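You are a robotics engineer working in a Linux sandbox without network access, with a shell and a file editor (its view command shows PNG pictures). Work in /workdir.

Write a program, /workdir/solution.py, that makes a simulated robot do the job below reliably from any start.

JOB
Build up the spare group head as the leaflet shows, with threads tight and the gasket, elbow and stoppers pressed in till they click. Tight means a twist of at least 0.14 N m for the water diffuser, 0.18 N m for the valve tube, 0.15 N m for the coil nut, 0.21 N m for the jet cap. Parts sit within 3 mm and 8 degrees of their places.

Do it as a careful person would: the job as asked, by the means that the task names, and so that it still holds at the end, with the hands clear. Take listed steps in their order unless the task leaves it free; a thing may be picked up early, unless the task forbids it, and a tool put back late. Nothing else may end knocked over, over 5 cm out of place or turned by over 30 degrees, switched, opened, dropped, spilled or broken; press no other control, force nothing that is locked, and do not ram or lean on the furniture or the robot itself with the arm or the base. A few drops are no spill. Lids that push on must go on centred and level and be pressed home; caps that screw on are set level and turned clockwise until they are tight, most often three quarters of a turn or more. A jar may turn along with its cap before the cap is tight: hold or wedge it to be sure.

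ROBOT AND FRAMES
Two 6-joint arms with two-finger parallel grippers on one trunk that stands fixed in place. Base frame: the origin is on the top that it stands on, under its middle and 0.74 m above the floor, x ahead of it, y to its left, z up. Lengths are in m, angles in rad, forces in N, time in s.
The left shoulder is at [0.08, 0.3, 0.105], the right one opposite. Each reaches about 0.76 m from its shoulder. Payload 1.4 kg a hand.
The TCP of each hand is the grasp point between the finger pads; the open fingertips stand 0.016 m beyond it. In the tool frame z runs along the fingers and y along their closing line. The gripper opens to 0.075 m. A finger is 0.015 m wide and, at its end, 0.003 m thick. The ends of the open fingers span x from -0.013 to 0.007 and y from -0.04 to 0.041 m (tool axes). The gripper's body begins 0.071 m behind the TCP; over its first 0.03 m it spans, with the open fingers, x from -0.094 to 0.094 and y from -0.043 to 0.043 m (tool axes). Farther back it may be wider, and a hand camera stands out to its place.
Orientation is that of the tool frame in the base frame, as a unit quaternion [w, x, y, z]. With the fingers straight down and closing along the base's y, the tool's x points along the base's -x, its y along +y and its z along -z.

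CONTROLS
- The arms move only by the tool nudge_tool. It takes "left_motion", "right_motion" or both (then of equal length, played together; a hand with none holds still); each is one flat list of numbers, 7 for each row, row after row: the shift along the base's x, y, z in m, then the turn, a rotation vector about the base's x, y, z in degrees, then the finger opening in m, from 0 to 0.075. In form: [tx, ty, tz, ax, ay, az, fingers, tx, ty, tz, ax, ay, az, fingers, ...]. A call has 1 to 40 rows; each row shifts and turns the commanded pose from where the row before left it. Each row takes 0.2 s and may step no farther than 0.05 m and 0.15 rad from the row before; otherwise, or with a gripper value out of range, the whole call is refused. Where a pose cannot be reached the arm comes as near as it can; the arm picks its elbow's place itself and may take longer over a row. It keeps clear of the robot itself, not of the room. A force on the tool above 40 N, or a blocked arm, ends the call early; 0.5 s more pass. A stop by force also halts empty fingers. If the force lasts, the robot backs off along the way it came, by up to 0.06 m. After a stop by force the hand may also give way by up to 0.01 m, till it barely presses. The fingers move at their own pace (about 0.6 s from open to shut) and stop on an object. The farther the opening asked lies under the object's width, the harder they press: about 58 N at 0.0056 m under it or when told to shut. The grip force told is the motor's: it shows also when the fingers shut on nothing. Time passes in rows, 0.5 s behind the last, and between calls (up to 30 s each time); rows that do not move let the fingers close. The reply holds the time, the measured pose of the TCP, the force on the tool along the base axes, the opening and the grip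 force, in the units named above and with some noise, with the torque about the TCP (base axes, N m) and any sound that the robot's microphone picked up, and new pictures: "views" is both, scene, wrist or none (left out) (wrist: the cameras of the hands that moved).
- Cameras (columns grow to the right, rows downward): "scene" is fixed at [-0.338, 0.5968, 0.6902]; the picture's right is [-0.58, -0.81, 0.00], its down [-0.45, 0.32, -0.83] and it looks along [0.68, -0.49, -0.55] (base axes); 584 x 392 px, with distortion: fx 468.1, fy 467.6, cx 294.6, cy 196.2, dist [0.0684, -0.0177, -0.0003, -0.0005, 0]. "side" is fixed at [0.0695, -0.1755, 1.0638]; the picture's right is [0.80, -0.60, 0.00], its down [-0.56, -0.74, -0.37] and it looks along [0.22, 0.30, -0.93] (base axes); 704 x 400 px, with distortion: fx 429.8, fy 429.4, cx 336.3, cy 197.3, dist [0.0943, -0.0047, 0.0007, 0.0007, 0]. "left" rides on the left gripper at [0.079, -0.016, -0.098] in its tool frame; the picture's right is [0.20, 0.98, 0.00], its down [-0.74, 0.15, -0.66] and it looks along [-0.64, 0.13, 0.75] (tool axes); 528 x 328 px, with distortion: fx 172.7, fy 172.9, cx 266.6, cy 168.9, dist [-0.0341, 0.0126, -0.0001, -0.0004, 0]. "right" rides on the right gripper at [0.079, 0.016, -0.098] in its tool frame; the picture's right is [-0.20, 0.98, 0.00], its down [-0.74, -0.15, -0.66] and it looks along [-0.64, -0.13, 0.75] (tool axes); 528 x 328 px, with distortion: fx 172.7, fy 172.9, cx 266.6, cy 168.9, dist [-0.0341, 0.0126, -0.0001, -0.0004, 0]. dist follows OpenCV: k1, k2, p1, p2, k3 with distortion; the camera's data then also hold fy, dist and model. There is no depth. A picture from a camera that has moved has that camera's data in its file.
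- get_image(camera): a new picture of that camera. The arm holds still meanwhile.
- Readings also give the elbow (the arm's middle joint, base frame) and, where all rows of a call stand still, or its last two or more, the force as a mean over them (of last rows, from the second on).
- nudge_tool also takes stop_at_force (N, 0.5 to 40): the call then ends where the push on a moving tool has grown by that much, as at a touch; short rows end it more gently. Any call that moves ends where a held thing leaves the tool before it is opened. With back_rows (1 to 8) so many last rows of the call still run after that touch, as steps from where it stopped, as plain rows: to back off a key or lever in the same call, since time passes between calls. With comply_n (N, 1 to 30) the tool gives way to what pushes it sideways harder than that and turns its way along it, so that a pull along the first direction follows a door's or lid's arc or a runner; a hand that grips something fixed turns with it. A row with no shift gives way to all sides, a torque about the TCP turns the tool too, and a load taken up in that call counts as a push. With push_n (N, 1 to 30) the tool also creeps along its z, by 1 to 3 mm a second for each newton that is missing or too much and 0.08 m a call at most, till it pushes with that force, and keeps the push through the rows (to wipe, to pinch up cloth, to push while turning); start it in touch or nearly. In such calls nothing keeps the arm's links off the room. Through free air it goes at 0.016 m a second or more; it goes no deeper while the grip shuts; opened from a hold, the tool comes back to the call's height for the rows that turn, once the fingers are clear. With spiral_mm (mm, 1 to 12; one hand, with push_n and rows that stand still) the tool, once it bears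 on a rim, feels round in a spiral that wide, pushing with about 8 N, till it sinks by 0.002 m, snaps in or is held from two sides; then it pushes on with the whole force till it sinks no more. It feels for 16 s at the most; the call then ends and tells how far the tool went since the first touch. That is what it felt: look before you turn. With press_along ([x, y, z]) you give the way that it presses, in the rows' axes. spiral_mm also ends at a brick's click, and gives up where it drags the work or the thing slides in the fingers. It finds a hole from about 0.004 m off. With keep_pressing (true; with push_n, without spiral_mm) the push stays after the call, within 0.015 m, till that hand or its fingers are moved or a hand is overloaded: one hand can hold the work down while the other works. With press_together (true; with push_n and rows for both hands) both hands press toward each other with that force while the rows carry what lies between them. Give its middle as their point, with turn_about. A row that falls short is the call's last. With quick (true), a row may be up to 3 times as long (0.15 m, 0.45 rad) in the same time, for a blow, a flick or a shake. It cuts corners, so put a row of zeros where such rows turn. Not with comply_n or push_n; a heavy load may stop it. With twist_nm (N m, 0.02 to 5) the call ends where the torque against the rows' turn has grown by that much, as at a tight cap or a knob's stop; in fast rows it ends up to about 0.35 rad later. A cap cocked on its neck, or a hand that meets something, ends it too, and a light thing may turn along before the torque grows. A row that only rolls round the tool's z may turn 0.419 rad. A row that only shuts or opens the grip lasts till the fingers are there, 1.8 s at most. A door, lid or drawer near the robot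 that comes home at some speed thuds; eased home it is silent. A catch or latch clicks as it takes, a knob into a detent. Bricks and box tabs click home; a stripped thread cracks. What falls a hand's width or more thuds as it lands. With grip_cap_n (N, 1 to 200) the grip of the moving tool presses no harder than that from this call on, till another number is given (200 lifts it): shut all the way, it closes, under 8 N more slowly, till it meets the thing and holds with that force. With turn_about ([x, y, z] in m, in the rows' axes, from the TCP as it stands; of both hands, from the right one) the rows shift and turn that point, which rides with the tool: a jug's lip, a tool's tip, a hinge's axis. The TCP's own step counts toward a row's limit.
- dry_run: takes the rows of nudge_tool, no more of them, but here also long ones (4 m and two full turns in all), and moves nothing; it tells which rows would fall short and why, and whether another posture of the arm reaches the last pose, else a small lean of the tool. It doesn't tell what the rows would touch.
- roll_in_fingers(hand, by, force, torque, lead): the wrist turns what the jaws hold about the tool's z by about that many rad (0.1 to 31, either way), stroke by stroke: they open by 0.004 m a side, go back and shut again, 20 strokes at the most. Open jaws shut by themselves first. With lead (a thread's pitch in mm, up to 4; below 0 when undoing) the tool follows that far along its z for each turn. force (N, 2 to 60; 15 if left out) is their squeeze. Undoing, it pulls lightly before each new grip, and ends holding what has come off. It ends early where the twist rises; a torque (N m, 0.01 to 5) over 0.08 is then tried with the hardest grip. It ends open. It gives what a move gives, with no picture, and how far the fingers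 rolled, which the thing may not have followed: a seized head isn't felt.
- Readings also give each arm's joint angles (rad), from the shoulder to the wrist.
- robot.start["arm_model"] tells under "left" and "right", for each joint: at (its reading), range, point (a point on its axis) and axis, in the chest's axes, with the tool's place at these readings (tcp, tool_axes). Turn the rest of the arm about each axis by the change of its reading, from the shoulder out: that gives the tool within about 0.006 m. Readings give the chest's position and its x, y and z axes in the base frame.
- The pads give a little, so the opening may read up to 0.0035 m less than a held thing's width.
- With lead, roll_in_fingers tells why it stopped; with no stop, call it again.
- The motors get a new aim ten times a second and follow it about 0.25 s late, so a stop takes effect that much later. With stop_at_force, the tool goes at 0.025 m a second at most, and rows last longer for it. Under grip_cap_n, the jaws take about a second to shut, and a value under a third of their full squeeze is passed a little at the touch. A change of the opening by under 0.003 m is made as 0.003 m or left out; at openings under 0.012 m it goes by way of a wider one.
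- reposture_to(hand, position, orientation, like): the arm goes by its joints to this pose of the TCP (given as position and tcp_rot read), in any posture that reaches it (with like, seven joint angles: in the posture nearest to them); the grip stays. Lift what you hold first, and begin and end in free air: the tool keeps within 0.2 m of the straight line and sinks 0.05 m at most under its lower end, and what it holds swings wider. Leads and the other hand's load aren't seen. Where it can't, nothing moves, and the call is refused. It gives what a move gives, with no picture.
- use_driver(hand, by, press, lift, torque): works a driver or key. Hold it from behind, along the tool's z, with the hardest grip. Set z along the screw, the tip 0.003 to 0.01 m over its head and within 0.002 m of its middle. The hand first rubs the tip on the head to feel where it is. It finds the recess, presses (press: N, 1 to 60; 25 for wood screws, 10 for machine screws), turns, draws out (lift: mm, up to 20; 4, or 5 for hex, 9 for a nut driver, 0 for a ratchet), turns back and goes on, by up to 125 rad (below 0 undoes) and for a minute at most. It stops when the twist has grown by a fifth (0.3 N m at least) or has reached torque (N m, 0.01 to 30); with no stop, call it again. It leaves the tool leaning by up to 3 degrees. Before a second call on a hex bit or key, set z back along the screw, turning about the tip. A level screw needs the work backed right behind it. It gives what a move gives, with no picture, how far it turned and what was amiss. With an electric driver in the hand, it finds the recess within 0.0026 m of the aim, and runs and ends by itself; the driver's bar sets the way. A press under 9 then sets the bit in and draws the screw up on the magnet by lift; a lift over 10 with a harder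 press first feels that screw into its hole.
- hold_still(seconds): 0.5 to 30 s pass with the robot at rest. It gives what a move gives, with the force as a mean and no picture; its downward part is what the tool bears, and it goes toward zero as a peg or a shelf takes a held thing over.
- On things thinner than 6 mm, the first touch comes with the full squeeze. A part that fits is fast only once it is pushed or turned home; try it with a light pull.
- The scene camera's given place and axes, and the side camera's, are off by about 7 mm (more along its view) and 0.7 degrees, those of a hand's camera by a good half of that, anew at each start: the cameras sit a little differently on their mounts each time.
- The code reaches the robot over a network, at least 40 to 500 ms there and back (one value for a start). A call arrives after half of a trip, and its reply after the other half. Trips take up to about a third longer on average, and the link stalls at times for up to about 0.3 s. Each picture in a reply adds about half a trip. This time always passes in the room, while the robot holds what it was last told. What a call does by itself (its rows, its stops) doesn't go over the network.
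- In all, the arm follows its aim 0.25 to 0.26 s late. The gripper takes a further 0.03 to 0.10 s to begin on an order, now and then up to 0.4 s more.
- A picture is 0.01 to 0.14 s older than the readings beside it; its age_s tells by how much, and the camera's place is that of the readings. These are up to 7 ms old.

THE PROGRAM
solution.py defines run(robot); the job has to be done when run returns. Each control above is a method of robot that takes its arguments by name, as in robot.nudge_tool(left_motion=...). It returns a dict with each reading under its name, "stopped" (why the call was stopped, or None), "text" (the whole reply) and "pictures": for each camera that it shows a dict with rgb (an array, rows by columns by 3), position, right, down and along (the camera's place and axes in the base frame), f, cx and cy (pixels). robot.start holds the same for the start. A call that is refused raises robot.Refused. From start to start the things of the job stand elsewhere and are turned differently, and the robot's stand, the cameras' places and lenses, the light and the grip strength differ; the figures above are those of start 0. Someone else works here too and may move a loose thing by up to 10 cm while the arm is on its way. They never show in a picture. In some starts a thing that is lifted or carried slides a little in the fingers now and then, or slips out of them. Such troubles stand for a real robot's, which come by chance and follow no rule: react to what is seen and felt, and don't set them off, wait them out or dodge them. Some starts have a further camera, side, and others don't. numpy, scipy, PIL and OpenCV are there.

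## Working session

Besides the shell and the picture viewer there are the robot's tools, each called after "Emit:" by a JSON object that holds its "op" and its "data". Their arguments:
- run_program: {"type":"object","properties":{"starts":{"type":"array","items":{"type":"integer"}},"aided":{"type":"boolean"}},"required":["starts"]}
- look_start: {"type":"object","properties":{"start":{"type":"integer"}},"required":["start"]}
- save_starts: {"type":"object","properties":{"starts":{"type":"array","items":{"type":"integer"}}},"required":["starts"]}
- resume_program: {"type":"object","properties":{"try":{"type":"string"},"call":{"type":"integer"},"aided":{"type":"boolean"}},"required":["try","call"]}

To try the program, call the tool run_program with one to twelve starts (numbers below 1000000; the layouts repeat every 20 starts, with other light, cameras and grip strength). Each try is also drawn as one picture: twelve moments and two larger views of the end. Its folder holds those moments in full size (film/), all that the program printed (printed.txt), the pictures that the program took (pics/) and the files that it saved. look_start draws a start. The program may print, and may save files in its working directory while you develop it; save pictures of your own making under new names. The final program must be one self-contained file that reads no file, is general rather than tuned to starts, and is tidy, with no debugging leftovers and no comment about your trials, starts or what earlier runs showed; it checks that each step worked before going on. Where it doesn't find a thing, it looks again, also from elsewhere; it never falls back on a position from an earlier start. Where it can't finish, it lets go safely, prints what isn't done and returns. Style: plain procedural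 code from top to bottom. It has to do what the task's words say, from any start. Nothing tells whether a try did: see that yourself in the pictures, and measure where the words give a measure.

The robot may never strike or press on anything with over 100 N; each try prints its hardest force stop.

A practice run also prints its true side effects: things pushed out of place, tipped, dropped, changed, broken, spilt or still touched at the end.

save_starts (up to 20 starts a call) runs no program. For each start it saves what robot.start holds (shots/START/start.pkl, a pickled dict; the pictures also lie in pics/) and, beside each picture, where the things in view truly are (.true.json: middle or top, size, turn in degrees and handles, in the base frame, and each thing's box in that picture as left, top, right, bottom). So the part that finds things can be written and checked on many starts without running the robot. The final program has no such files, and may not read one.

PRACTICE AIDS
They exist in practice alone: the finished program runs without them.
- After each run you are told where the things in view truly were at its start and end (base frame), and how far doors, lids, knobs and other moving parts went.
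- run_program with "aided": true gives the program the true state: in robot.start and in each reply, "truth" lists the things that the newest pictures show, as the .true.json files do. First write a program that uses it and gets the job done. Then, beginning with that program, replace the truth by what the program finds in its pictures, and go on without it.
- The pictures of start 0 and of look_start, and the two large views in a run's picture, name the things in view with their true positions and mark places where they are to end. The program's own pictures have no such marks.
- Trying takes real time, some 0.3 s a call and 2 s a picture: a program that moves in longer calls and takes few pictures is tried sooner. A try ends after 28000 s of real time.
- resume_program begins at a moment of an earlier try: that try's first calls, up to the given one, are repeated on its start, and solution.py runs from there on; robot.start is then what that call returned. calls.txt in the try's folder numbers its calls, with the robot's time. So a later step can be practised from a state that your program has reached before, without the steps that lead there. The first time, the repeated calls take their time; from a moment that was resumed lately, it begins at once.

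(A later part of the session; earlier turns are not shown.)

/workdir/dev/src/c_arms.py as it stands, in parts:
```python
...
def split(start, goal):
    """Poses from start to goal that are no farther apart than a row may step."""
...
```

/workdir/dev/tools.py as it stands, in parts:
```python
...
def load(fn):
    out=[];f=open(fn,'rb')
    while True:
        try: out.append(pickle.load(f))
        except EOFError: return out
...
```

```bash
cd /workdir; cat dev/src/d_pictures.py
```

```text
# ---------------------------------------------------------------- pictures

def new_view(hand, reply):
    picture = reply["pictures"][hand.name]
    view = SimpleNamespace(
        hand=hand, pose=read_pose(hand), angles=read_angles(hand), width=opening(hand),
        focal=np.array([picture["f"], picture["fy"]]), centre=np.array([picture["cx"], picture["cy"]]),
        lens=np.array(picture["dist"]), image=(255 * (picture["rgb"] / 255) ** 0.7).astype("f4"), blockers=[])
    view.grain = grain_of(view.image)
    aim_view(view)
    return view


def place_view(view):
    view.mount = view.hand.camera @ twist(job.state[view.hand.mount])
    view.tool = true_pose(view.hand, view.pose, view.angles)
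    view.camera = view.tool @ view.mount


def aim_view(view):
    """Places the picture's camera by the present calibration, and finds the gripper and the table in it."""
    place_view(view)
    mask = np.zeros(view.image.shape[:2], "u1")
    hulls = [np.add(hull, [0, view.width / 2, 0]) * [1, side, 1] for hull in FINGER_HULLS for side in (1, -1)]
    for hull in hulls + [GRIPPER_HULL]:
        corners = pixels(view, moved(inv(view.mount), hull))
        cv2.fillConvexPoly(mask, cv2.convexHull(np.round(corners).astype("i4")), 1)
    mask[:2], mask[-2:], mask[:, :2], mask[:, -2:] = 1, 1, 1, 1
    view.free = cv2.dilate(mask, np.ones((3, 3), "u1")) == 0
    if view.hand.tint is not None:
        tint = chroma(cv2.GaussianBlur(view.image, (0, 0), 0.7)) - view.hand.tint
        view.table = (150 * np.clip(1.2 - norm(tint, axis=2) / 0.17, 0, 1)).astype("f4")


def look(hand, *goals, rest=2, **options):
    return new_view(hand, move(hand, *goals, rest=rest, views="wrist", **options))


def grain_of(image):
    """A map of the picture's edges: the direction doubled as a complex number, the size up to one."""
    smooth = cv2.GaussianBlur(image, (0, 0), 0.6)
    across, down = (cv2.Scharr(smooth, cv2.CV_32F, k, 1 - k, scale=1 / 32) for k in (1, 0))
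    energy = (across ** 2 + down ** 2).sum(2)
    floor = 9 + 3 * np.median(energy)
    return ((across + 1j * down) ** 2).sum(2) / (cv2.dilate(energy, np.ones((3, 3))) + floor)


def pixels(view, points):
    """Where points, given in the camera's frame, show in the picture."""
    depth = np.maximum(points[..., 2], 1e-3 + 0.2 * np.hypot(points[..., 0], points[..., 1]))
    x, y = points[..., 0] / depth, points[..., 1] / depth
    square = np.minimum(x * x + y * y, 6)
    k1, k2, p1, p2, k3 = view.lens
    gain = 1 + square * (k1 + square * (k2 + square * k3))
    bent = np.stack([x * gain + 2 * p1 * x * y + p2 * (square + 2 * x * x),
                     y * gain + p1 * (square + 2 * y * y) + 2 * p2 * x * y], -1)
    return np.clip(bent * view.focal + view.centre, -3000, 3000)


def sample(image, spots, how=cv2.INTER_LINEAR):
    flat = np.asarray(spots, "f4").reshape(-1, 2)
    rows = np.resize(flat, (len(flat) // 1024 + 1, 1024, 2))
    found = cv2.remap(image, rows, None, how, borderMode=cv2.BORDER_REPLICATE)
    return found.reshape(-1, *image.shape[2:])[:len(flat)].reshape(*spots.shape[:-1], *image.shape[2:])


def nearest(image, spots):
    index = np.clip(spots + 0.5, 0, np.array(image.shape[1::-1]) - 1).astype(int)
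    return image[index[..., 1], index[..., 0]]


def outline(view, shape, pose, spacing=2):
    """The shape's edges that the camera can see, as points and directions in the shape's frame."""
    eye = (inv(pose) @ view.camera)[:3, 3]
    step = max(0.8, spacing * norm(eye) / view.focal[0])
    edges = np.vstack([piece for solid in shape for piece in solid_edges(solid, eye, step)])
    edges = edges[~hidden(shape, eye, edges[:, :3])]
    return edges[visible(view, moved(pose, edges[:, :3]), shape)]


def visible(view, points, own=None):
    """Which of the points none of the picture's blockers hides, apart from their own shape."""
    flat = points.reshape(-1, 3)
    clear = np.ones(len(flat), bool)
    for shape, pose in view.blockers:
        if shape is not own:
            clear &= ~hidden(shape, (inv(pose) @ view.camera)[:3, 3], moved(inv(pose), flat), 1)
    return clear.reshape(points.shape[:-1])


def trace(view, edges, into_camera):
    """The edge points' pixels and their normals in the picture."""
    points = edges[:, :3] @ np.swapaxes(into_camera[..., :3, :3], -1, -2) + into_camera[..., None, :3, 3]
    spots = pixels(view, points)
    along = pixels(view, points + 0.2 * edges[:, 3:] @ np.swapaxes(into_camera[..., :3, :3], -1, -2)) - spots
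    along /= norm(along, axis=-1, keepdims=True) + 1e-9
    return points, spots, along[..., ::-1] * [-1, 1]


def agreement(view, edges, into_camera, free):
    """For each pose, how well the picture's edges agree with these, summed, and how many are in view."""
    _, spots, normals = trace(view, edges, into_camera)
    seen = nearest(free, spots)
    grain = sample(view.grain.view("f4").reshape(*free.shape, 2), spots)
    doubled = normals[..., 0] ** 2 - normals[..., 1] ** 2, 2 * normals[..., 0] * normals[..., 1]
    return (seen * (grain[..., 0] * doubled[0] + grain[..., 1] * doubled[1])).sum(-1), seen.sum(-1)


def silhouette(view, shape, pose):
    """Where the shape's first solid borders on the table, as the camera sees it: points on the table."""
    eye, solid = (inv(pose) @ view.camera)[:3, 3], shape[0]
    top = eye[:2] + (solid.corners - eye[:2]) * eye[2] / (eye[2] - solid.high)
    foot = solid.corners - np.sign(solid.corners) * (TAPER if shape is TRAY else 0)
    hull = cv2.convexHull(np.vstack([top, foot]).astype("f4"))[:, 0]
    step = 3 * norm(eye) / view.focal[0]
    edges = np.vstack([line([*a, 0], [*b, 0], step) for a, b in zip(np.roll(hull, 1, 0), hull) if norm(a - b) > 2])
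    return edges[~hidden(shape[1:], eye, edges[:, :3], 2) & visible(view, moved(pose, edges[:, :3]))]


def edge_equations(view, image, edges, into_camera, reach, free):
    """Normal equations for a twist of the shape that lays its edges on the nearest ones in the image, and the
    number of edge points that found one. In an image of one channel only edges that rise outward count."""
    points, spots, normals = trace(view, edges, into_camera)
    seen = nearest(free, spots)
    edges, points, spots, normals = edges[seen], points[seen], spots[seen], normals[seen]
    if len(edges) < 3:
        return np.zeros((6, 6)), np.zeros(6), 0, 0
    offsets = np.arange(-reach - 1, reach + 1.1, 0.5)
    across = spots[:, None] + normals[:, None] * offsets[:, None]
    profile = sum(sample(image, across + k * normals[:, None, ::-1] * [-1, 1], cv2.INTER_CUBIC)
                  for k in (-0.7, 0, 0.7)) / 3
    slope = profile[:, 2:] - profile[:, :-2]
    slope = norm(slope, axis=2) if image.ndim == 3 else np.maximum(slope, 0)
    before, here, after, offsets = slope[:, :-2], slope[:, 1:-1], slope[:, 2:], offsets[2:-2]
    merit = (here > before) * (here >= after) * np.minimum(here, 60) ** 0.5 * np.exp(-(offsets / reach) ** 2)
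    best = np.arange(len(edges)), merit.argmax(1)
    bend = np.minimum(before[best] - 2 * here[best] + after[best], -1e-6)
    miss = offsets[best[1]] + np.clip(0.25 * (before[best] - after[best]) / bend, -0.5, 0.5)
    weight = (merit[best] > 0) * np.clip((here[best] - 3) / 20, 0, 1) / (1 + (4 * miss / reach) ** 2) / 0.7 ** 2
    pull = np.stack([((pixels(view, points + 0.1 * axis) - spots) * normals).sum(1) / 0.1
                     for axis in into_camera[:3, :3].T], 1)
    slopes = np.c_[pull, np.cross(edges[:, :3], pull)]
    return slopes.T @ (slopes * weight[:, None]), slopes.T @ (weight * miss), weight.sum() * 0.7 ** 2, len(edges)


def by_edges(view, shape, pose, reach):
    return edge_equations(view, view.image, outline(view, shape, pose), inv(view.camera) @ pose, reach, view.free)


def by_colour(view, shape, pose, reach):
    return edge_equations(view, view.table, silhouette(view, shape, pose), inv(view.camera) @ pose, reach, view.free)


def fit(views, shape, guess, doubt, reaches=(3, 2, 2, 1.5, 1.5), start=None, method=by_edges):
    """Lays a shape on the pictures. Returns its pose, the covariance and how well the edges agree."""
    pose, belief = guess if start is None else start, inv(doubt)
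    for reach in reaches:
        square, pull = belief.copy(), -belief @ untwist(inv(guess) @ pose)
        for view in views:
            more = method(view, shape, pose, reach)
            square, pull = square + more[0], pull + more[1]
        pose = pose @ twist(np.linalg.solve(square, pull))
    if method is by_edges:
        total, count = np.ravel(scores(views, shape, pose, [pose]))
    else:
        total, count = more[2:]
    return SimpleNamespace(pose=pose, doubt=inv(square), total=total, count=count, match=total / (count + 10))


def scores(views, shape, typical, poses, spacing=2):
    """The agreement and the count of edge points for many poses that look much like the typical one."""
    total, count = np.zeros(len(poses)), np.zeros(len(poses))
    for view in views:
        edges = outline(view, shape, typical, spacing)
        for first in range(0, len(poses) * (len(edges) > 0), 500):
            more = agreement(view, edges, inv(view.camera) @ np.array(poses[first:first + 500]), view.free)
            total[first:first + 500] += more[0]
            count[first:first + 500] += more[1]
    return total, count


def seek(views, shape, guess, xs, ys, yaws=(0,), zs=(0,), spacing=2):
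    """The best of a grid of poses around the guess."""
    poses = [guess @ at(*offset) for offset in grid(xs, ys, zs, yaws)]
    total, count = scores(views, shape, guess, poses, spacing)
    return poses[np.argmax(total / np.sqrt(count + 10))]


def span(half, step):
    return step * np.arange(-round(half / step), round(half / step) + 1)


# ---------------------------------------------------------------- calibration

BODIES = {"head": slice(32, 35), "left tray": slice(35, 38), "right tray": slice(38, 41)}
JITTER = spread(0.6, 0.6, 0.6, 0.27, 0.27, 0.22)


def start_calibration():
    arm = np.r_[np.radians([1, 1, 1, 1.5, 1.5, 2]), 1.5, 1.5, 2.5, 3, 2.7, 2.7, 4.5, np.radians([0.3] * 3)]
    job.state, job.doubt = np.zeros(41), np.diag(np.r_[arm, arm, np.ones(9)] ** 2)
    drift = arm * np.r_[[0.03] * 10, np.zeros(6)]
    job.drift = np.diag(np.r_[drift, drift, [0.1, 0.1, 0.0005] * 3] ** 2)


def body_pose(body):
    x, y, yaw = job.state[BODIES[body]]
    return at(x, y, 0, np.degrees(yaw))


def put_body(body, pose, sigma, angle):
    """Sets a body's place afresh, with this doubt in mm and degrees."""
    rows = BODIES[body]
    job.state[rows] = *pose[:2, 3], np.radians(yaw_of(pose))
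    job.doubt[rows], job.doubt[:, rows] = 0, 0
    job.doubt[rows, rows] = np.diag([sigma, sigma, np.radians(angle)]) ** 2


def learn(slopes, prior, change, posterior):
    """Takes a fitted twist, whose prior was that of the state plus noise, into the state."""
    gain = job.doubt @ slopes.T @ inv(prior)
    job.state = job.state + gain @ change
    job.doubt = job.doubt - gain @ (prior - posterior) @ gain.T


def finger_edges(hand, width):
    pieces = []
    for side in (1, -1):
        for start, end in FINGER_EDGES[:2 if side == -hand.side and width < 70 else 3]:
            edges = line(np.add(start, [0, width / 2, 0]), np.add(end, [0, width / 2, 0]), 2.5)
            pieces.append(edges * [1, side, 1, 1, side, 1])
    return np.vstack(pieces)


def calibrate_mount(hand, views):
    """Finds where the camera sits on the gripper, from the outline of the fingers."""
    everywhere = np.ones_like(views[0].free)
    mounts = np.array([hand.camera @ at(*offset) for offset in grid(span(9, 1), span(9, 1), span(14, 2))])
    merit = sum(agreement(view, finger_edges(hand, view.width)[::3], inv(mounts), everywhere)[0] for view in views)
    mount, belief = mounts[merit.argmax()], inv(spread(2.7, 2.7, 4.5, 0.3, 0.3, 0.3))
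    for reach in (3, 2, 2, 1.5, 1.5, 1.5):
        square, pull, across = belief.copy(), -belief @ untwist(inv(hand.camera) @ mount), -carry_twist(mount)
        for view in views:
            more = edge_equations(view, view.image, finger_edges(hand, view.width), inv(mount), reach, everywhere)
            square += across.T @ more[0] @ across * 2 / len(views)
            pull += across.T @ more[1] * 2 / len(views)
        mount = mount @ twist(np.linalg.solve(square, pull))
    job.state[hand.mount] = untwist(inv(hand.camera) @ mount)
    job.doubt[hand.mount, hand.mount] = inv(square) + spread(0.2, 0.2, 0.3, 0.02, 0.02, 0.02)


def body_doubt(view, body):
    """How the body's pose, as it appears in the picture, depends on the state, and its covariance besides."""
    hand, into = view.hand, inv(body_pose(body))
    slopes = np.zeros((6, len(job.state)))
    joints = chain(hand, view.angles + job.state[hand.errors][:6])[1]
    slopes[:, hand.errors] = -carry_twist(into) @ np.c_[joints, np.eye(6, 3), np.r_[view.tool[:3, 2], 0, 0, 0]]
    slopes[:, hand.mount] = -carry_twist(into @ view.camera)
    slopes[:2, BODIES[body]], slopes[5, BODIES[body]] = into[:2, :3] * [1, 1, 0], [0, 0, 1]
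    noise = carry_twist(into @ view.tool)
    return slopes, noise @ JITTER @ noise.T


def locate(view, body):
    """Fits a body in one picture, near where it is believed to be."""
    place_view(view)
    slopes, noise = body_doubt(view, body)
    believed, prior = body_pose(body), slopes @ job.doubt @ slopes.T + 2 * noise
    found = fit([view], body_shape(body), believed, prior, (8, 5, 3, 2), method=by_colour)
    if body == "head":
        shifted = seek([view], built(), believed, span(8, 2), span(8, 2), span(1, 1), span(4, 2), 4)
        fits = [fit([view], built(), believed, prior, start=start) for start in (believed, found.pose, shifted)]
        found = max(fits, key=lambda one: one.total)
    found.slopes, found.prior, found.change = slopes, prior, untwist(inv(believed) @ found.pose)
    OBSERVED(view, body, found, found.change, found.change @ inv(prior) @ found.change)  #dev
    if found.change @ inv(prior) @ found.change > 100:
        found.match = 0
    return found


def observe(view, body, found=None):
    """Learns from a body in one picture. Returns the shift from where things near it are believed to be to where this
    camera sees them, or None if the body is not there."""
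    found = found or locate(view, body)
    if found.match < 0.2:
        return None
    seen = inv(view.camera) @ found.pose
    learn(found.slopes, found.prior, found.change, found.doubt)
    job.doubt = job.doubt + job.drift
    place_view(view)
    return view.camera @ seen @ inv(body_pose(body))
```

```bash
cd /workdir/runs/062_start94; ls; wc -l calls.txt; head -3 calls.txt | cut -c1-300; ls pics | grep png | wc -l; cat printed.txt | tail -5; cat /tmp/m.py
```

```text
calls.txt
film
film.png
pics
printed.txt
solution.py
1243 calls.txt
1 1.6 s nudge_tool
2 3.5 s nudge_tool
3 6.3 s nudge_tool
543
Stopped because the fingers missed the coil washer. Not fitted: coil washer, coil nut, drain elbow, red stopper, red stopper.
import cv2,numpy as np,sys,glob
run=sys.argv[1]; names=sys.argv[2:]
ims=[]
for n in names:
    f=glob.glob('runs/%s/pics/%s_*.png'%(run,n))[0]
    a=cv2.imread(f); a=cv2.rotate(a,cv2.ROTATE_180)
    cv2.putText(a,f.split('/')[-1][:-4],(5,20),0,0.7,(0,255,255),2); ims.append(a)
while len(ims)%3: ims.append(0*ims[0])
cv2.imwrite('/tmp/m.png',np.vstack([np.hstack(ims[i:i+3]) for i in range(0,len(ims),3)]))
```

```bash
cd /workdir; cat dev/src/e_room.py; sed -n 150,200p dev/tools.py
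```

```text
# ---------------------------------------------------------------- the room
# Obstacles are kept as a map of heights. job.ground holds the furniture; the head, the trays and the parts are
# drawn on it, and the map is widened by three margins: for the fingertips, the fingers and the rest of the hand.

CELL, CORNER, CELLS = 2, np.array([-200, -800]), (800, 420)
MARGINS = np.array([2, 5, 11])


def cells(points):
    return (np.asarray(points)[..., :2] - CORNER) / CELL


def rim_points(solid):
    corners = circle(solid.middle, solid.radius, 0, 5)[:, :2] if solid.corners is None else solid.corners
    return out_of_solid(solid, np.array([[*corner, z] for corner in corners for z in (solid.low, solid.high)]))


def built():
    """The head's shape with the parts that are on it."""
    return HEAD + job.added


def loose(*without):
    """The shapes and poses of the parts that lie about."""
    return [(SHAPES[part.name], part.pose) for part in job.parts
            if part.pose is not None and not any(part is other for other in without)]


def rims():
    return [(RIM, body_pose(body)) for body in ("left tray", "right tray")]


def partner(hand):
    return job.hands[hand is job.hands[0]]


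def map_room(hand, *without, least=0):
    """Draws the map afresh for this hand, without these parts."""
    heights = np.zeros(CELLS, "f4")
    for body in ("left tray", "right tray"):
        rim = np.round(cells(moved(body_pose(body), rim_points(TRAY[0])[::2]) * 0.98 + body_pose(body)[:3, 3] * 0.02))
        cv2.fillConvexPoly(heights, rim.astype("i4"), FLOOR)
        cv2.polylines(heights, [rim.astype("i4")], True, TRAY[0].high, 2)
    other = partner(hand)
    things = [(built(), body_pose("head")), (ROBOT, at()), (PARKED, at(*parking(other)[:2, 3])), (UPPER_ARM, at(*other.base))]
    solids = [moved(pose, rim_points(solid)) for shape, pose in things + loose(*without) for solid in shape]
    for points in sorted(solids, key=lambda points: points[:, 2].max()):
        cv2.fillConvexPoly(heights, cv2.convexHull(np.round(cells(points)).astype("i4")), points[:, 2].max())
    heights = np.maximum(np.maximum(heights, least), job.ground)
    job.heights = np.array([cv2.dilate(heights, round_kernel(2 * margin)) + margin - 2 for margin in MARGINS])


def round_kernel(size):
    return cv2.getStructuringElement(cv2.MORPH_ELLIPSE, (int(size) // CELL | 1,) * 2)


def hand_points(hand, width):
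    """Points all over the hand, in the tool's frame, each with the number of its margin."""
    points = []
    for z in (15, 11, 8, 2, -4, -12, -20, -30, -40, -50, -62):
        front, back = np.interp(z, [-66, -36, 7, 15], [-92, -47, -7.5, -2]), np.interp(z, [10, 15], [7.5, 2])
        thick = np.interp(z, [-62, -16, 16], [27, 7.6, 3.3])
        points += [[x, side * (width / 2 + y), z, z < -4] for side in (1, -1)
                   for x in np.linspace(front, back, 3 - int(front) // 20)
                   for y in (0, np.interp(x, [front, max(front + 1, -8)], [3 + max(0, -z - 40), thick]))]
    body = grid(np.linspace(-94, 10, 6), np.linspace(-1, 1, 5) * max(43, width / 2 + 28), [-68, -104], [2])
    camera = grid([60, 80, 100], np.array([-23, 0, 23]) - 16 * hand.side, [-88, -128], [2])
    return np.vstack([points, body, camera])


def clearance(hand, poses, width, least_margin=0, load=None):
    """How well the hand, the wrist and the load keep clear of the map and of the arm itself in each of these poses."""
    points = hand_points(hand, width)
    if load is not None:
        points = np.vstack([points, np.c_[load, np.zeros(len(load))]])
    angles, wrist = arm_shape(hand, poses)
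    places = np.hstack([points[:, :3] @ np.swapaxes(poses[:, :3, :3], 1, 2) + poses[:, None, :3, 3], wrist])
    margin = np.r_[np.maximum(points[:, 3], least_margin), [2] * len(WRIST_HULL)].astype(int)
    index = np.clip(cells(places) + 0.5, 0, np.array(CELLS[::-1]) - 1).astype(int)
    return np.minimum((places[..., 2] - job.heights[margin, index[..., 1], index[..., 0]]).min(1), own_room(hand, poses, angles))


def load_points(hand):
    if hand.held is not None:
        return moved(hand.held.grip, np.vstack([rim_points(solid) for solid in SHAPES[hand.held.name]]))


def polar(hand, radius, swing, z, lean):
    return posture([*hand.base + radius * rotation([0, 0, np.radians(swing)])[:2, 0], z], swing, lean)


def waypoints(hand, ends):
    """Poses to stop at on a way: above its ends, there also drawn in and turned straight, and all round the arm's base."""
    stops = [polar(hand, radius, hand.side * swing, z, lean) for swing in range(-80, 61, 20)
             for radius, z, lean in ((200, 130, 0), (280, 120, 10), (360, 110, 15), (440, 110, 20), (520, 110, 30),
                                     (240, 190, 20), (320, 180, 25), (400, 180, 25), (480, 170, 30))]
    for end, (inward, rise) in itertools.product(ends, [(0, 12), (0, 25), (0, 50), (0, 80), (0, 120),
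                                                        (40, 10), (40, 40), (90, 25), (90, 70)]):
        radial = bearing(end[:2, 3] - hand.base)
        place = end[:3, 3] + moved(at(yaw=radial), [-inward, 0, rise])
        stops += [frame(end[:3, :3], place), posture(place, yaw_of(end)), posture(place, radial, 15)]
    return np.array(stops)


def route(hand, goal, width, margin):
    """The shortest way to the goal that keeps clear of everything, as a list of stops; None if there is none."""
    ends, load = np.array([where(hand), goal]), load_points(hand)
    room, stops = clearance(hand, ends, width, margin, load), waypoints(hand, ends)
    stops = np.vstack([ends, stops[(reach_margin(hand, stops) > 2) & (clearance(hand, stops, width, margin, load) > 0)]])

    @functools.cache
    def passable(first, second):
        poses, least = np.array(glide(hand, stops[first], stops[second], 8)), 0
        for end in {first, second} & {0, 1}:
            least = np.minimum(least, (room[end] - 3) * (norm(poses[:, :2, 3] - ends[end, :2, 3], axis=1) < 6))
        return (clearance(hand, poses, width, margin, load) >= least).all()

    places = np.c_[stops[:, :3, 3], 60 * stops[:, :2, 0]]
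    apart = norm(places[:, None] - places, axis=2) + 30
    for _ in range(3000):
        following, way = dijkstra(apart, False, 1, return_predecessors=True)[1], [0]
        while following[way[-1]] >= 0:
            way.append(following[way[-1]])
        blocked = next((leg for leg in zip(way, way[1:]) if not passable(*leg)), None)
        if blocked is None:
            return list(stops[way[1:]]) or None
        apart[blocked] = apart[blocked[::-1]] = 0
    return None


def parking(hand):
    return polar(hand, 240, 45 * hand.side, 170, 10)


def parked(hand):
    return norm(where(hand)[:3, 3] - parking(hand)[:3, 3]) < 30


def way_to(hand, goal, width):
    """The stops of a clear way to the goal, high above everything if that can be; None if there is no way."""
    for least, margin in ((32, 2), (0, 1)):
        map_room(hand, hand.held, least=least)
        stops = route(hand, goal, width, margin)
        if stops:
            return stops
    return None


def travel(hand, goal, width=None, alone=False, **options):
    """Takes the hand to the goal by a clear way, after parking the other one."""
    if not alone:
        park(partner(hand))
    poses, stops = [where(hand)], way_to(hand, goal, max(width or 0, opening(hand)))
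    if stops is None:
        raise Trouble("there is no clear way for the %s arm" % hand.name)
    for stop in stops:
        poses += glide(hand, poses[-1], stop, 28) + [stop]
    note_sag(hand)
    reply = move(hand, *poses[1:-1], pace=48, roll=20, width=width, **options)
    if (np.abs(offset(hand)) > MOST_SAG).any():
        hand.aim, hand.sag = read_pose(hand), np.zeros(6)
    return reply


def park(hand):
    if not parked(hand):
        travel(hand, parking(hand), alone=True)


def strain(hand, poses, width, rise):
    """How awkward each tool pose is, with the way down to it from this height; inf where it is impossible."""
    cost = np.zeros(len(poses))
    for height in np.linspace(0, rise, 2 + int(rise / 20)):
        lifted = at(z=height) @ poses
        margin, room = reach_margin(hand, lifted), clearance(hand, lifted, width)
        spare = clearance(hand, at(z=8) @ lifted, width + 6, 1)
        cost = np.maximum(cost, np.where((margin > 1.5) & (room > 0), 0, np.inf)
                          + np.maximum(7 - margin, 0) + np.clip(5 - spare, 0, 20) / 3)
    cost += 4 * (clearance(hand, at(x=25) @ poses, width) < -150)
    for pose in hand.balked:
        cost += 20 * (norm((poses - pose)[:, :3] * [100, 100, 100, 1], axis=(1, 2)) < 70)
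    angles = np.degrees(arm_shape(hand, poses)[0])
    lean = np.degrees(np.arccos(np.clip(-poses[:, 2, 2], -1, 1)))
    return cost + np.abs(angles[:, 4]) / 15 + (angles[:, 5] / 60) ** 2 + lean / 16 + (lean / 14) ** 2

def view_at(run,n,hand=None):
    """The picture of call n with the job's state just after it."""
    d='/workdir/runs/'+run
    if run not in _LOGS: _LOGS.clear();_LOGS[run]=({e[0]:e[3] for e in load(d+'/log.pkl')},dict(load(d+'/snaps.pkl')))
    log,snaps=_LOGS[run];vars(job).update(snaps[n]);job.left,job.right=job.hands;job.reply={**job.reply,**log[n]}
    for s in job.added: s.frame=getattr(s,'frame',None)
    return new_view(getattr(job,hand or list(log[n]['pictures'])[0]),log[n])
def surveyed(k):
    """The survey's views and job state of layout k, as t29 left them."""
    views,T=survey_log(k);d=pickle.load(open(f'/tmp/cal/j{k}.pkl','rb'));hands=job.hands
    for h,g in zip(hands,d['hands']): h.tint=g.tint
    for key in('state','doubt','ground','bare'): setattr(job,key,d[key])
    for p,q in zip(job.parts,d['parts']): p.pose=q.pose
    for v in views: aim_view(v)
    return prepare(views),T
def run_survey(run):
    """The survey's prepared views of that run, with the job's state just after the survey."""
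    log=load('/workdir/runs/'+run+'/log.pkl');n=int([l for l in open('/workdir/runs/'+run+'/notes.txt') if l.startswith('STEP')][0].split()[3])
    resume(None,run,n);views=[];T={}
    for k,nm,kw,r in log[:n+1]:
        job.reply={**job.reply,**r};views+=[new_view(getattr(job,h),r) for h in('left','right') if h in r['pictures']]
        t=r.get('truth') or [];t=t.get('things',t) if isinstance(t,dict) else t
        for x in t: T[x['name'],tuple(np.round(x['centre'],2))]=x
    return prepare(views),list(T.values())
def strip(rows,fn='/tmp/z.png',size=240): cv2.imwrite(fn,np.vstack([np.hstack([cv2.resize(i,(size,size)) for i in r]+[np.zeros((size,size,3),'u1')]*(max(map(len,rows))-len(r))) for r in rows]))
```

```bash
cd /workdir/runs/062_start94; sed -n '1,1243p' calls.txt | awk 'NR>=900 && NR<=1243' | awk '{printf "%s:%s ", $1,$2} END{print ""}' | fold -w 200 | head -30; ls pics | grep png | tail -130 | tr '\n' ' '; cat pics/$(ls pics | grep json | sed -n 300p) | head -c 900
```

```text
900:2302.5 901:2303.5 902:2304.5 903:2305.5 904:2306.5 905:2307.5 906:2308.5 907:2310.0 908:2311.2 909:2312.4 910:2313.6 911:2314.6 912:2315.6 913:2316.6 914:2317.6 915:2318.7 916:2320.2 917:2321.3 91
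8:2322.3 919:2323.4 920:2324.4 921:2325.4 922:2326.4 923:2328.0 924:2329.2 925:2330.4 926:2331.6 927:2332.6 928:2333.7 929:2334.7 930:2335.7 931:2336.7 932:2339.6 933:2341.5 934:2342.9 935:2344.1 936:
2346.9 937:2350.5 938:2354.2 939:2360.0 940:2363.1 941:2366.2 942:2374.6 943:2378.3 944:2382.0 945:2387.0 946:2390.1 947:2393.2 948:2402.1 949:2403.1 950:2406.1 951:2409.2 952:2413.1 953:2417.1 954:24
21.2 955:2431.6 956:2435.3 957:2439.0 958:2443.8 959:2447.5 960:2451.4 961:2459.1 962:2462.8 963:2466.4 964:2475.7 965:2476.7 966:2480.4 967:2483.6 968:2488.1 969:2491.6 970:2495.3 971:2500.0 972:2503
.0 973:2506.3 974:2513.1 975:2520.0 976:2523.1 977:2527.6 978:2534.1 979:2537.1 980:2540.2 981:2544.9 982:2548.7 983:2552.3 984:2556.8 985:2559.9 986:2563.0 987:2572.0 988:2574.2 989:2579.5 990:2583.6
 991:2587.0 992:2590.7 993:2594.7 994:2600.0 995:2619.1 996:2622.8 997:2626.4 998:2632.1 999:2637.5 1000:2640.6 1001:2643.7 1002:2646.8 1003:2649.6 1004:2653.3 1005:2657.4 1006:2661.7 1007:2662.9 1008
:2664.7 1009:2665.9 1010:2667.1 1011:2668.1 1012:2669.1 1013:2670.1 1014:2671.1 1015:2672.0 1016:2673.0 1017:2674.0 1018:2675.5 1019:2676.7 1020:2677.8 1021:2678.8 1022:2679.8 1023:2680.8 1024:2681.8 
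1025:2683.3 1026:2684.5 1027:2685.5 1028:2686.5 1029:2687.5 1030:2688.5 1031:2689.5 1032:2691.0 1033:2692.0 1034:2693.1 1035:2694.0 1036:2695.0 1037:2696.0 1038:2699.1 1039:2701.0 1040:2702.4 1041:270
3.6 1042:2706.4 1043:2710.1 1044:2713.7 1045:2719.8 1046:2722.9 1047:2726.0 1048:2734.4 1049:2738.1 1050:2741.8 1051:2746.6 1052:2749.7 1053:2752.8 1054:2761.7 1055:2762.7 1056:2765.9 1057:2769.0 1058
:2772.9 1059:2777.0 1060:2781.1 1061:2791.7 1062:2795.4 1063:2799.1 1064:2804.0 1065:2807.7 1066:2811.4 1067:2820.6 1068:2821.6 1069:2825.3 1070:2828.5 1071:2833.1 1072:2836.7 1073:2840.4 1074:2845.1 
1075:2848.2 1076:2851.6 1077:2858.6 1078:2865.5 1079:2868.6 1080:2873.1 1081:2879.8 1082:2882.8 1083:2886.0 1084:2890.8 1085:2894.5 1086:2898.2 1087:2902.8 1088:2905.9 1089:2909.1 1090:2918.1 1091:292
0.3 1092:2925.6 1093:2929.8 1094:2933.3 1095:2937.0 1096:2941.1 1097:2946.5 1098:2967.7 1099:2973.2 1100:2976.9 1101:2980.9 1102:2984.1 1103:2987.2 1104:2990.9 1105:2994.7 1106:3002.3 1107:3006.1 1108
:3009.9 1109:3016.7 1110:3018.0 1111:3019.7 1112:3020.9 1113:3021.9 1114:3022.9 1115:3023.9 1116:3024.9 1117:3025.9 1118:3026.9 1119:3028.0 1120:3029.5 1121:3030.7 1122:3031.9 1123:3032.9 1124:3033.9 
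1125:3034.9 1126:3036.0 1127:3037.0 1128:3039.9 1129:3041.8 1130:3043.2 1131:3044.4 1132:3046.9 1133:3050.7 1134:3054.4 1135:3060.3 1136:3064.1 1137:3067.8 1138:3072.9 1139:3076.1 1140:3079.6 1141:308
4.8 1142:3087.9 1143:3091.1 1144:3099.6 1145:3102.8 1146:3106.7 1147:3111.3 1148:3115.4 1149:3119.5 1150:3127.2 1151:3130.3 1152:3133.4 1153:3137.8 1154:3139.0 1155:3140.7 1156:3141.9 1157:3143.1 1158
:3144.1 1159:3145.2 1160:3146.2 1161:3147.8 1162:3149.0 1163:3150.2 1164:3151.4 1165:3152.4 1166:3153.5 1167:3154.5 1168:3155.5 1169:3156.5 1170:3158.0 1171:3159.3 1172:3160.3 1173:3161.3 1174:3162.3 
1175:3163.3 1176:3164.3 1177:3165.8 1178:3166.8 1179:3167.8 1180:3168.8 1181:3169.8 1182:3171.0 1183:3174.1 1184:3176.2 1185:3177.6 1186:3178.8 1187:3181.9 1188:3185.0 1189:3188.2 1190:3198.1 1191:320
1.2 1192:3204.3 1193:3209.2 1194:3212.4 1195:3215.5 1196:3224.4 1197:3227.5 1198:3230.7 1199:3234.6 1200:3238.7 1201:3242.8 1202:3254.3 1203:3257.4 1204:3260.5 1205:3264.9 1206:3266.2 1207:3267.9 1208
:3269.1 1209:3270.3 1210:3271.3 1211:3272.6 1212:3273.6 1213:3275.0 1214:3276.2 1215:3277.5 1216:3278.7 1217:3279.7 1218:3280.7 1219:3281.7 1220:3282.7 1221:3284.2 1222:3285.4 1223:3286.6 1224:3287.8 
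1225:3288.8 1226:3289.8 1227:3290.8 1228:3291.9 1229:3292.9 1230:3294.4 1231:3295.6 1232:3296.8 1233:3298.0 1234:3299.0 1235:3300.0 1236:3301.0 1237:3302.0 1238:3303.0 1239:3306.4 1240:3308.4 1241:330
9.8 1242:3311.0 1243:3313.9 
793_right.png 794_right.png 795_right.png 796_right.png 797_right.png 798_right.png 800_right.png 801_right.png 802_right.png 803_right.png 804_right.png 805_right.png 806_right.png 807_right.png 808_right.png 809_right.png 810_right.png 811_right.png 812_right.png 813_right.png 814_right.png 816_right.png 817_right.png 818_right.png 819_right.png 821_right.png 822_right.png 823_right.png 824_right.png 825_right.png 827_left.png 828_left.png 829_left.png 830_left.png 831_left.png 832_left.png 833_left.png 834_left.png 835_left.png 836_left.png 837_left.png 838_left.png 840_left.png 841_left.png 842_left.png 845_right.png 846_right.png 847_right.png 849_left.png 850_left.png 851_left.png 853_right.png 854_right.png 855_right.png 856_right.png 857_right.png 858_right.png 860_right.png 870_right.png 878_right.png 886_right.png 887_right.png 891_right.png 892_right.png 893_right.png 894_right.png 895_right.png 896_right.png 897_right.png 898_right.png 899_right.png 900_right.png 901_right.png 902_right.png 903_right.png 904_right.png 905_right.png 906_right.png 907_right.png 908_right.png 909_right.png 910_right.png 912_right.png 913_right.png 914_right.png 915_right.png 916_right.png 917_right.png 918_right.png 920_right.png 921_right.png 922_right.png 923_right.png 924_right.png 925_right.png 926_right.png 927_right.png 928_right.png 930_left.png 931_left.png 932_left.png 933_left.png 934_left.png 935_left.png 936_left.png 938_left.png 939_left.png 940_left.png 941_left.png 942_left.png 944_left.png 945_left.png 946_left.png 948_right.png 949_right.png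 950_right.png 952_left.png 953_left.png 954_left.png 956_right.png 957_right.png 958_right.png 959_right.png 960_right.png 961_right.png 964_right.png 974_right.png 983_right.png 990_right.png 999_right.png {"position": [0.1694, -0.2785, 0.1996], "right": [0.2341, 0.9722, 0.0021], "down": [0.7617, -0.1847, 0.6211], "along": [0.6042, -0.1438, -0.7838], "f": 172.7, "cx": 266.6, "cy": 168.9, "fy": 172.9, "dist": [-0.0341, 0.0126, -0.0001, -0.0004, 0], "model": "radial", "age_s": 0.084}
```

```bash
cd /workdir/runs/062_start94; python - <<'E'
import glob,json,os
fs=sorted(glob.glob('pics/*.json'),key=lambda f:int(os.path.basename(f).split('_')[0]))
for f in fs:
    n=int(os.path.basename(f).split('_')[0])
    if 520<n<660:
        j=json.load(open(f));print(os.path.basename(f)[:-5],j.get('position'),j.get('along'))
E
```

```text
530_left [0.2552, 0.259, 0.1506] [0.8322, 0.1366, -0.5374]
539_left [0.2532, 0.2601, 0.1157] [0.8294, 0.1312, -0.543]
540_left [0.25, 0.2607, 0.1455] [0.8191, 0.1323, -0.5583]
542_left [0.1938, 0.1541, 0.2477] [0.333, -0.7699, -0.5444]
543_left [0.1939, 0.1551, 0.2321] [0.3349, -0.7752, -0.5357]
567_left [0.1938, 0.155, 0.202] [0.3423, -0.7829, -0.5196]
570_left [0.1905, -0.0793, 0.1384] [0.3945, -0.7424, -0.5415]
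578_left [0.1909, -0.0806, 0.1139] [0.3972, -0.7531, -0.5245]
583_left [0.19, -0.0788, 0.1408] [0.396, -0.7435, -0.5389]
588_right [0.2058, -0.1042, 0.2004] [0.4064, -0.4973, -0.7665]
589_right [0.1422, -0.2154, 0.172] [0.7402, 0.3093, -0.5969]
590_right [0.2546, -0.2494, 0.1945] [-0.0129, 0.6548, -0.7556]
591_right [0.2666, -0.0956, 0.1751] [0.4274, -0.681, -0.5946]
592_right [0.2236, -0.2047, 0.1744] [0.7778, 0.1849, -0.6007]
594_right [0.3301, -0.2524, 0.1963] [0.0903, 0.6465, -0.7575]
595_right [0.1785, -0.0095, 0.1994] [0.5284, -0.3286, -0.7828]
596_right [0.1703, -0.1178, 0.174] [0.5782, 0.5457, -0.6065]
597_right [0.2737, -0.1258, 0.1957] [-0.25, 0.6002, -0.7598]
598_right [0.2381, -0.2154, 0.1975] [0.055, -0.6251, -0.7786]
599_right [0.1694, -0.2782, 0.198] [0.6046, -0.1385, -0.7844]
600_right [0.2035, -0.3652, 0.1956] [0.3191, 0.5574, -0.7665]
601_right [0.1239, -0.1464, 0.216] [0.3359, -0.242, -0.9102]
602_right [0.0922, -0.2182, 0.1995] [0.4512, 0.4186, -0.7882]
603_right [0.1833, -0.2397, 0.1955] [-0.2707, 0.5855, -0.7641]
604_right [0.2376, -0.2184, 0.1977] [0.0494, -0.6255, -0.7787]
606_right [0.1694, -0.2785, 0.1996] [0.6042, -0.1438, -0.7838]
607_right [0.2056, -0.3676, 0.1961] [0.3209, 0.5598, -0.764]
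608_right [0.2959, -0.2544, 0.2002] [-0.0375, -0.6243, -0.7802]
609_right [0.2221, -0.3044, 0.2002] [0.5778, -0.2294, -0.7833]
610_right [0.2427, -0.3951, 0.1972] [0.4054, 0.5007, -0.7648]
612_right [0.3119, -0.3436, 0.1451] [-0.5215, -0.7752, -0.3564]
613_right [0.1707, -0.3819, 0.1734] [0.4667, -0.6583, -0.5905]
614_right [0.1675, -0.5005, 0.2163] [0.6282, 0.1677, -0.7597]
615_right [0.2505, -0.2536, 0.2002] [-0.0502, -0.6237, -0.78]
616_right [0.1723, -0.2981, 0.1996] [0.5718, -0.2465, -0.7825]
617_right [0.1925, -0.3923, 0.197] [0.4198, 0.4916, -0.7629]
618_right [0.1658, -0.1091, 0.1747] [0.5388, -0.5958, -0.5955]
620_right [0.1451, -0.2225, 0.1747] [0.7424, 0.3128, -0.5925]
621_right [0.2434, -0.2858, 0.1701] [-0.0716, 0.8236, -0.5626]
623_left [0.2887, 0.056, 0.1933] [-0.2896, -0.6187, -0.7303]
624_left [0.1735, 0.0798, 0.1703] [0.5305, -0.6458, -0.5491]
625_left [0.1764, -0.0495, 0.1992] [0.6163, 0.2363, -0.7513]
626_left [0.2527, 0.2713, 0.1689] [-0.0721, -0.8351, -0.5452]
627_left [0.1474, 0.2163, 0.1704] [0.7488, -0.3819, -0.5417]
628_left [0.1674, 0.0994, 0.1718] [0.6061, 0.5633, -0.5616]
629_left [0.2023, 0.387, 0.1939] [0.4446, -0.5078, -0.7378]
630_left [0.1794, 0.3006, 0.1931] [0.6313, 0.2155, -0.745]
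631_left [0.2559, 0.2462, 0.1955] [0.019, 0.6591, -0.7518]
632_left [0.1819, 0.506, 0.1934] [0.6491, -0.1737, -0.7406]
633_left [0.1807, 0.3875, 0.169] [0.5322, 0.6505, -0.5419]
635_left [0.3048, 0.4178, 0.1972] [-0.3553, 0.5606, -0.7479]
637_left [0.1802, 0.1808, 0.1913] [-0.3968, -0.5501, -0.7348]
638_left [0.0843, 0.1857, 0.193] [0.3598, -0.5807, -0.7302]
639_left [0.1037, 0.1085, 0.2119] [0.4381, 0.1287, -0.8897]
641_right [0.108, -0.1144, 0.2197] [0.3804, -0.1814, -0.9068]
642_right [0.0866, -0.1895, 0.1991] [0.3688, 0.4965, -0.7857]
643_right [0.1818, -0.1958, 0.1959] [-0.3766, 0.5241, -0.7639]
645_left [0.2627, 0.3734, 0.1949] [0.3805, -0.5541, -0.7404]
647_left [0.1813, 0.286, 0.1682] [0.825, 0.1455, -0.5462]
648_left [0.2967, 0.2284, 0.1961] [0.0941, 0.6513, -0.753]
650_right [0.2383, -0.2152, 0.1982] [0.0747, -0.6322, -0.7711]
651_right [0.171, -0.2787, 0.2009] [0.6144, -0.1273, -0.7786]
652_right [0.2088, -0.3635, 0.1955] [0.3214, 0.5598, -0.7637]
653_right [0.296, -0.2543, 0.2006] [-0.0232, -0.6253, -0.7801]
654_right [0.2237, -0.3037, 0.2009] [0.5875, -0.2226, -0.7781]
655_right [0.2454, -0.3947, 0.1951] [0.3996, 0.5046, -0.7654]
657_right [0.2239, -0.2518, 0.132] [0.5043, -0.6304, -0.59]
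```

```bash
cd /workdir; python /tmp/m.py 062_start94 570 578 583 589 592 594; cat > solution.py <<'E'
def run(robot):
    def show(r):
        t=r.get('truth');t=t.get('things',t) if isinstance(t,dict) else t
        for x in t or []:
            if x['name'] in ('coil washer','coil nut','drain elbow','red stopper','spare group head') or 'tray' in x['name']: print('  ',x['name'],x['centre'],x['yaw'],x['tilt'],x['foot_top_z'])
    print({k:v for k,v in robot.start.items() if k.startswith('left') or k=='text'})
    show(robot.get_image(camera='left'))
    show(robot.get_image(camera='scene'))
E
```

```text
(no output)
```

View /tmp/m.png

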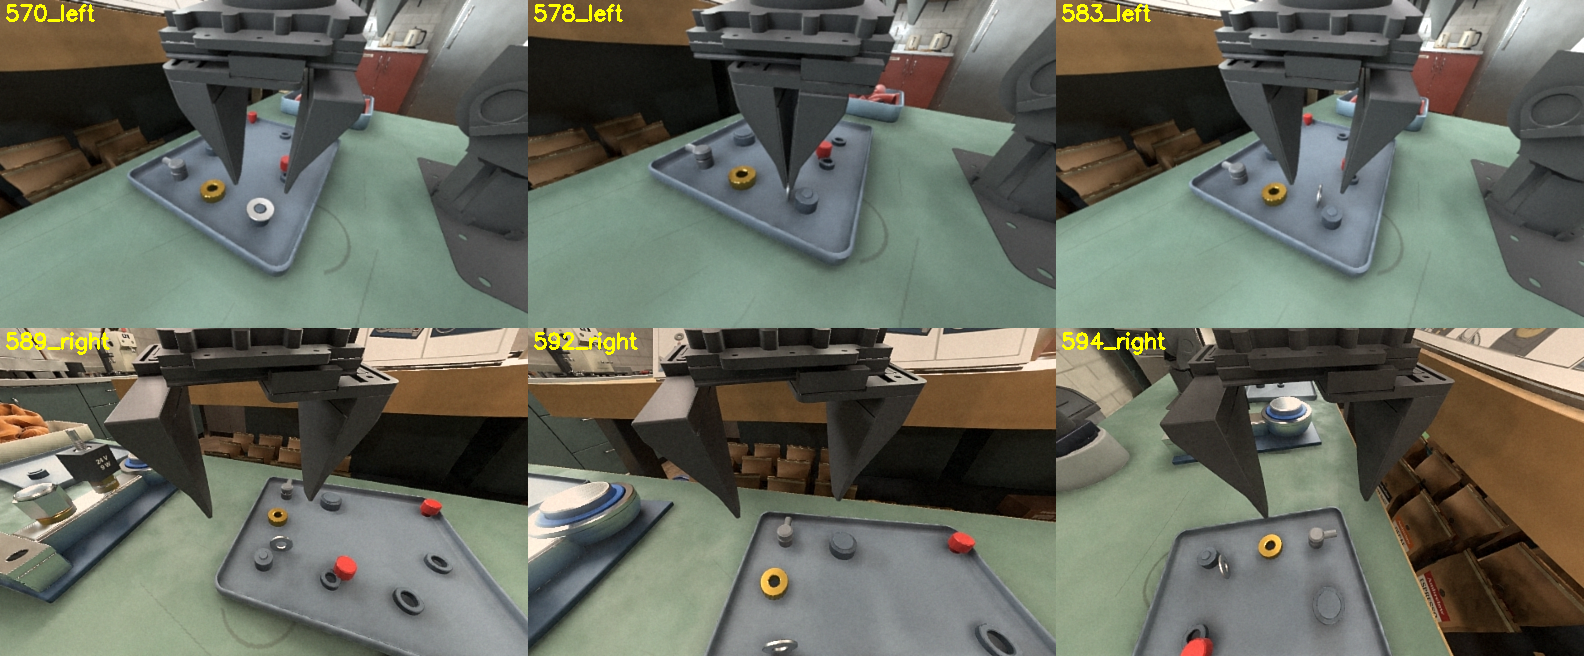

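Emit:
{"op": "resume_program", "data": {"try": "062_start94", "call": 577, "aided": true}}

```text
start 94: the program ran to its end; ended at 1148 s after 2 calls; force stops 0; side effects: none; picture: runs/064_start94/film.png
truly, at the start (base frame, m): spare group head middle [0.247, 0.061, 0.028], turned -173.0 degrees; shower cup middle [0.253, 0.387, 0.016], turned -90.0 degrees; valve seal middle [0.243, 0.31, 0.02], turned -90.0 degrees; valve plunger middle [0.282, 0.325, 0.02], turned 87.0 degrees; solenoid coil middle [0.354, 0.275, 0.024], turned -90.0 degrees; coil washer middle [0.246, -0.167, 0.019], turned -90.0 degrees; flow jet middle [0.299, -0.278, 0.017], turned -10.0 degrees; jet strainer middle [0.353, -0.273, 0.017], turned -58.0 degrees; copper ring middle [0.356, -0.23, 0.019], turned -90.0 degrees; water diffuser middle [0.246, 0.253, 0.012], turned -90.0 degrees; blue gasket middle [0.343, 0.383, 0.01], turned -90.0 degrees; valve tube middle [0.301, 0.25, 0.041], turned -90.0 degrees; coil nut middle [0.301, -0.167, 0.011], turned -90.0 degrees; drain elbow middle [0.358, -0.167, 0.017], turned -90.0 degrees; jet cap middle [0.299, -0.391, 0.013], turned -70.0 degrees; red stopper middle [0.368, -0.347, 0.016], turned 97.0 degrees
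truly, at the end (base frame, m): spare group head middle [0.247, 0.061, 0.028], turned -173.0 degrees; shower cup middle [0.318, 0.069, 0.05], turned 177.0 degrees; valve seal middle [0.239, 0.06, 0.049], turned -157.0 degrees; valve plunger middle [0.239, 0.06, 0.062], turned 25.0 degrees; solenoid coil middle [0.238, 0.065, 0.079], turned -166.0 degrees; coil washer middle [0.252, -0.186, 0.017], turned -71.0 degrees; flow jet middle [0.184, 0.054, 0.051], turned 136.0 degrees; jet strainer middle [0.184, 0.053, 0.059], turned -160.0 degrees; copper ring middle [0.184, 0.053, 0.049], turned 175.0 degrees; water diffuser middle [0.319, 0.069, 0.05], turned -142.0 degrees; blue gasket middle [0.319, 0.069, 0.046], turned 97.0 degrees; valve tube middle [0.239, 0.06, 0.085], turned -86.0 degrees; coil nut middle [0.294, -0.169, 0.011], turned -88.0 degrees; drain elbow middle [0.35, -0.167, 0.017], turned -88.0 degrees; jet cap middle [0.184, 0.053, 0.063], turned 31.0 degrees; red stopper middle [0.367, -0.345, 0.016], turned 101.0 degrees
{'text': "clock: 1147.3\nleft_position: [0.2587, 0.3261, 0.0984]\nleft_tcp_rot: [0.012, -0.631, 0.775, -0.007]\nleft_wrist_force: [0.5, -0.3, 0.3]\nleft_mean force: [0.52, -0.32, -0.25]\nleft_wrist_torque: [0.02, -0.04, -0.01]\nleft_width: 0.0748\nleft_grasp_force: 0.0\nleft_joint angles: [-0.325, -0.225, 0.0, 2.129, 1.211, 1.566, 1.042]\nleft_elbow: [0.0229, 0.2871, 0.3621]\nright_position: [0.2203, -0.4631, 0.172]\nright_tcp_rot: [0.057, 0.392, 0.918, -0.02]\nright_wrist_force: [0.0, -0.7, 0.1]\nright_mean force: [0.22, 0.34, -0.42]\nright_wrist_torque: [0.01, 0.01, -0.02]\nright_width: 0.0748\nright_grasp_force: 0.0\nright_joint angles: [-0.801, -0.093, 0.0, 1.712, 1.401, 1.564, 0.007]\nright_elbow: [0.0571, -0.2971, 0.3682]\nleft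 joints allow a turn about the tool's z of: [3.491, -0.873]\nchest position: [-0.0, -0.0001, 0.1049]\nchest axes: [[1.0, 0.0, 0.0], [0.0, 1.0, 0.0], [0.0, 0.0, 1.0]]", 'left_position': [0.2587, 0.3261, 0.0984], 'left_tcp_rot': [0.012, -0.631, 0.775, -0.007], 'left_wrist_force': [0.5, -0.3, 0.3], 'left_mean force': [0.52, -0.32, -0.25], 'left_wrist_torque': [0.02, -0.04, -0.01], 'left_width': 0.0748, 'left_grasp_force': 0.0, 'left_joint angles': [-0.325, -0.225, 0.0, 2.129, 1.211, 1.566, 1.042], 'left_elbow': [0.0229, 0.2871, 0.3621], "left joints allow a turn about the tool's z of": [3.491, -0.873]}
   spare group head [0.247, 0.061, 0.028] -173.0 0 [0.0, 0.056]
   coil washer [0.252, -0.186, 0.017] -71.0 90 [0.001, 0.033]
   coil nut [0.294, -0.169, 0.011] -88.0 0 [0.006, 0.016]
   drain elbow [0.35, -0.167, 0.017] -88.0 0 [0.006, 0.027]
   red stopper [0.367, -0.345, 0.016] 101.0 0 [0.006, 0.026]
   spare group head [0.247, 0.061, 0.028] -173.0 0 [0.0, 0.056]
   coil washer [0.252, -0.186, 0.017] -71.0 90 [0.001, 0.033]
   coil nut [0.294, -0.169, 0.011] -88.0 0 [0.006, 0.016]
   drain elbow [0.35, -0.167, 0.017] -88.0 0 [0.006, 0.027]
   red stopper [0.367, -0.345, 0.016] 101.0 0 [0.006, 0.026]
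```

```bash
cd /workdir/runs/062_start94; awk 'NR>=470 && NR<=530 {printf "%s:%.1f ", $1,$2-p; } {p=$2} END{print ""}' calls.txt | fold -w 200; ls ../064_start94 ../064_start94/pics
```

```text
470:1.0 471:1.0 472:1.0 473:1.0 474:1.0 475:1.0 476:1.0 477:1.0 478:1.0 479:1.2 480:4.2 481:1.2 482:1.8 483:1.3 484:1.2 485:1.2 486:1.2 487:1.2 488:1.2 489:2.6 490:2.0 491:3.1 492:1.2 493:1.8 494:1.6 
495:1.2 496:1.2 497:1.2 498:1.0 499:1.0 500:1.0 501:1.0 502:1.0 503:1.0 504:1.0 505:1.0 506:1.1 507:1.0 508:1.0 509:1.0 510:1.0 511:1.0 512:1.0 513:1.0 514:1.0 515:1.0 516:1.4 517:1.8 518:4.0 519:1.2 
520:1.7 521:1.2 522:1.2 523:1.2 524:1.2 525:1.2 526:1.3 527:2.8 528:1.8 529:1.4 530:1.2 
../064_start94:
calls.txt
film
film.png
pics
printed.txt
solution.py

../064_start94/pics:
632_left.json
632_left.png
633_left.json
633_left.png
634_scene.json
634_scene.png
```

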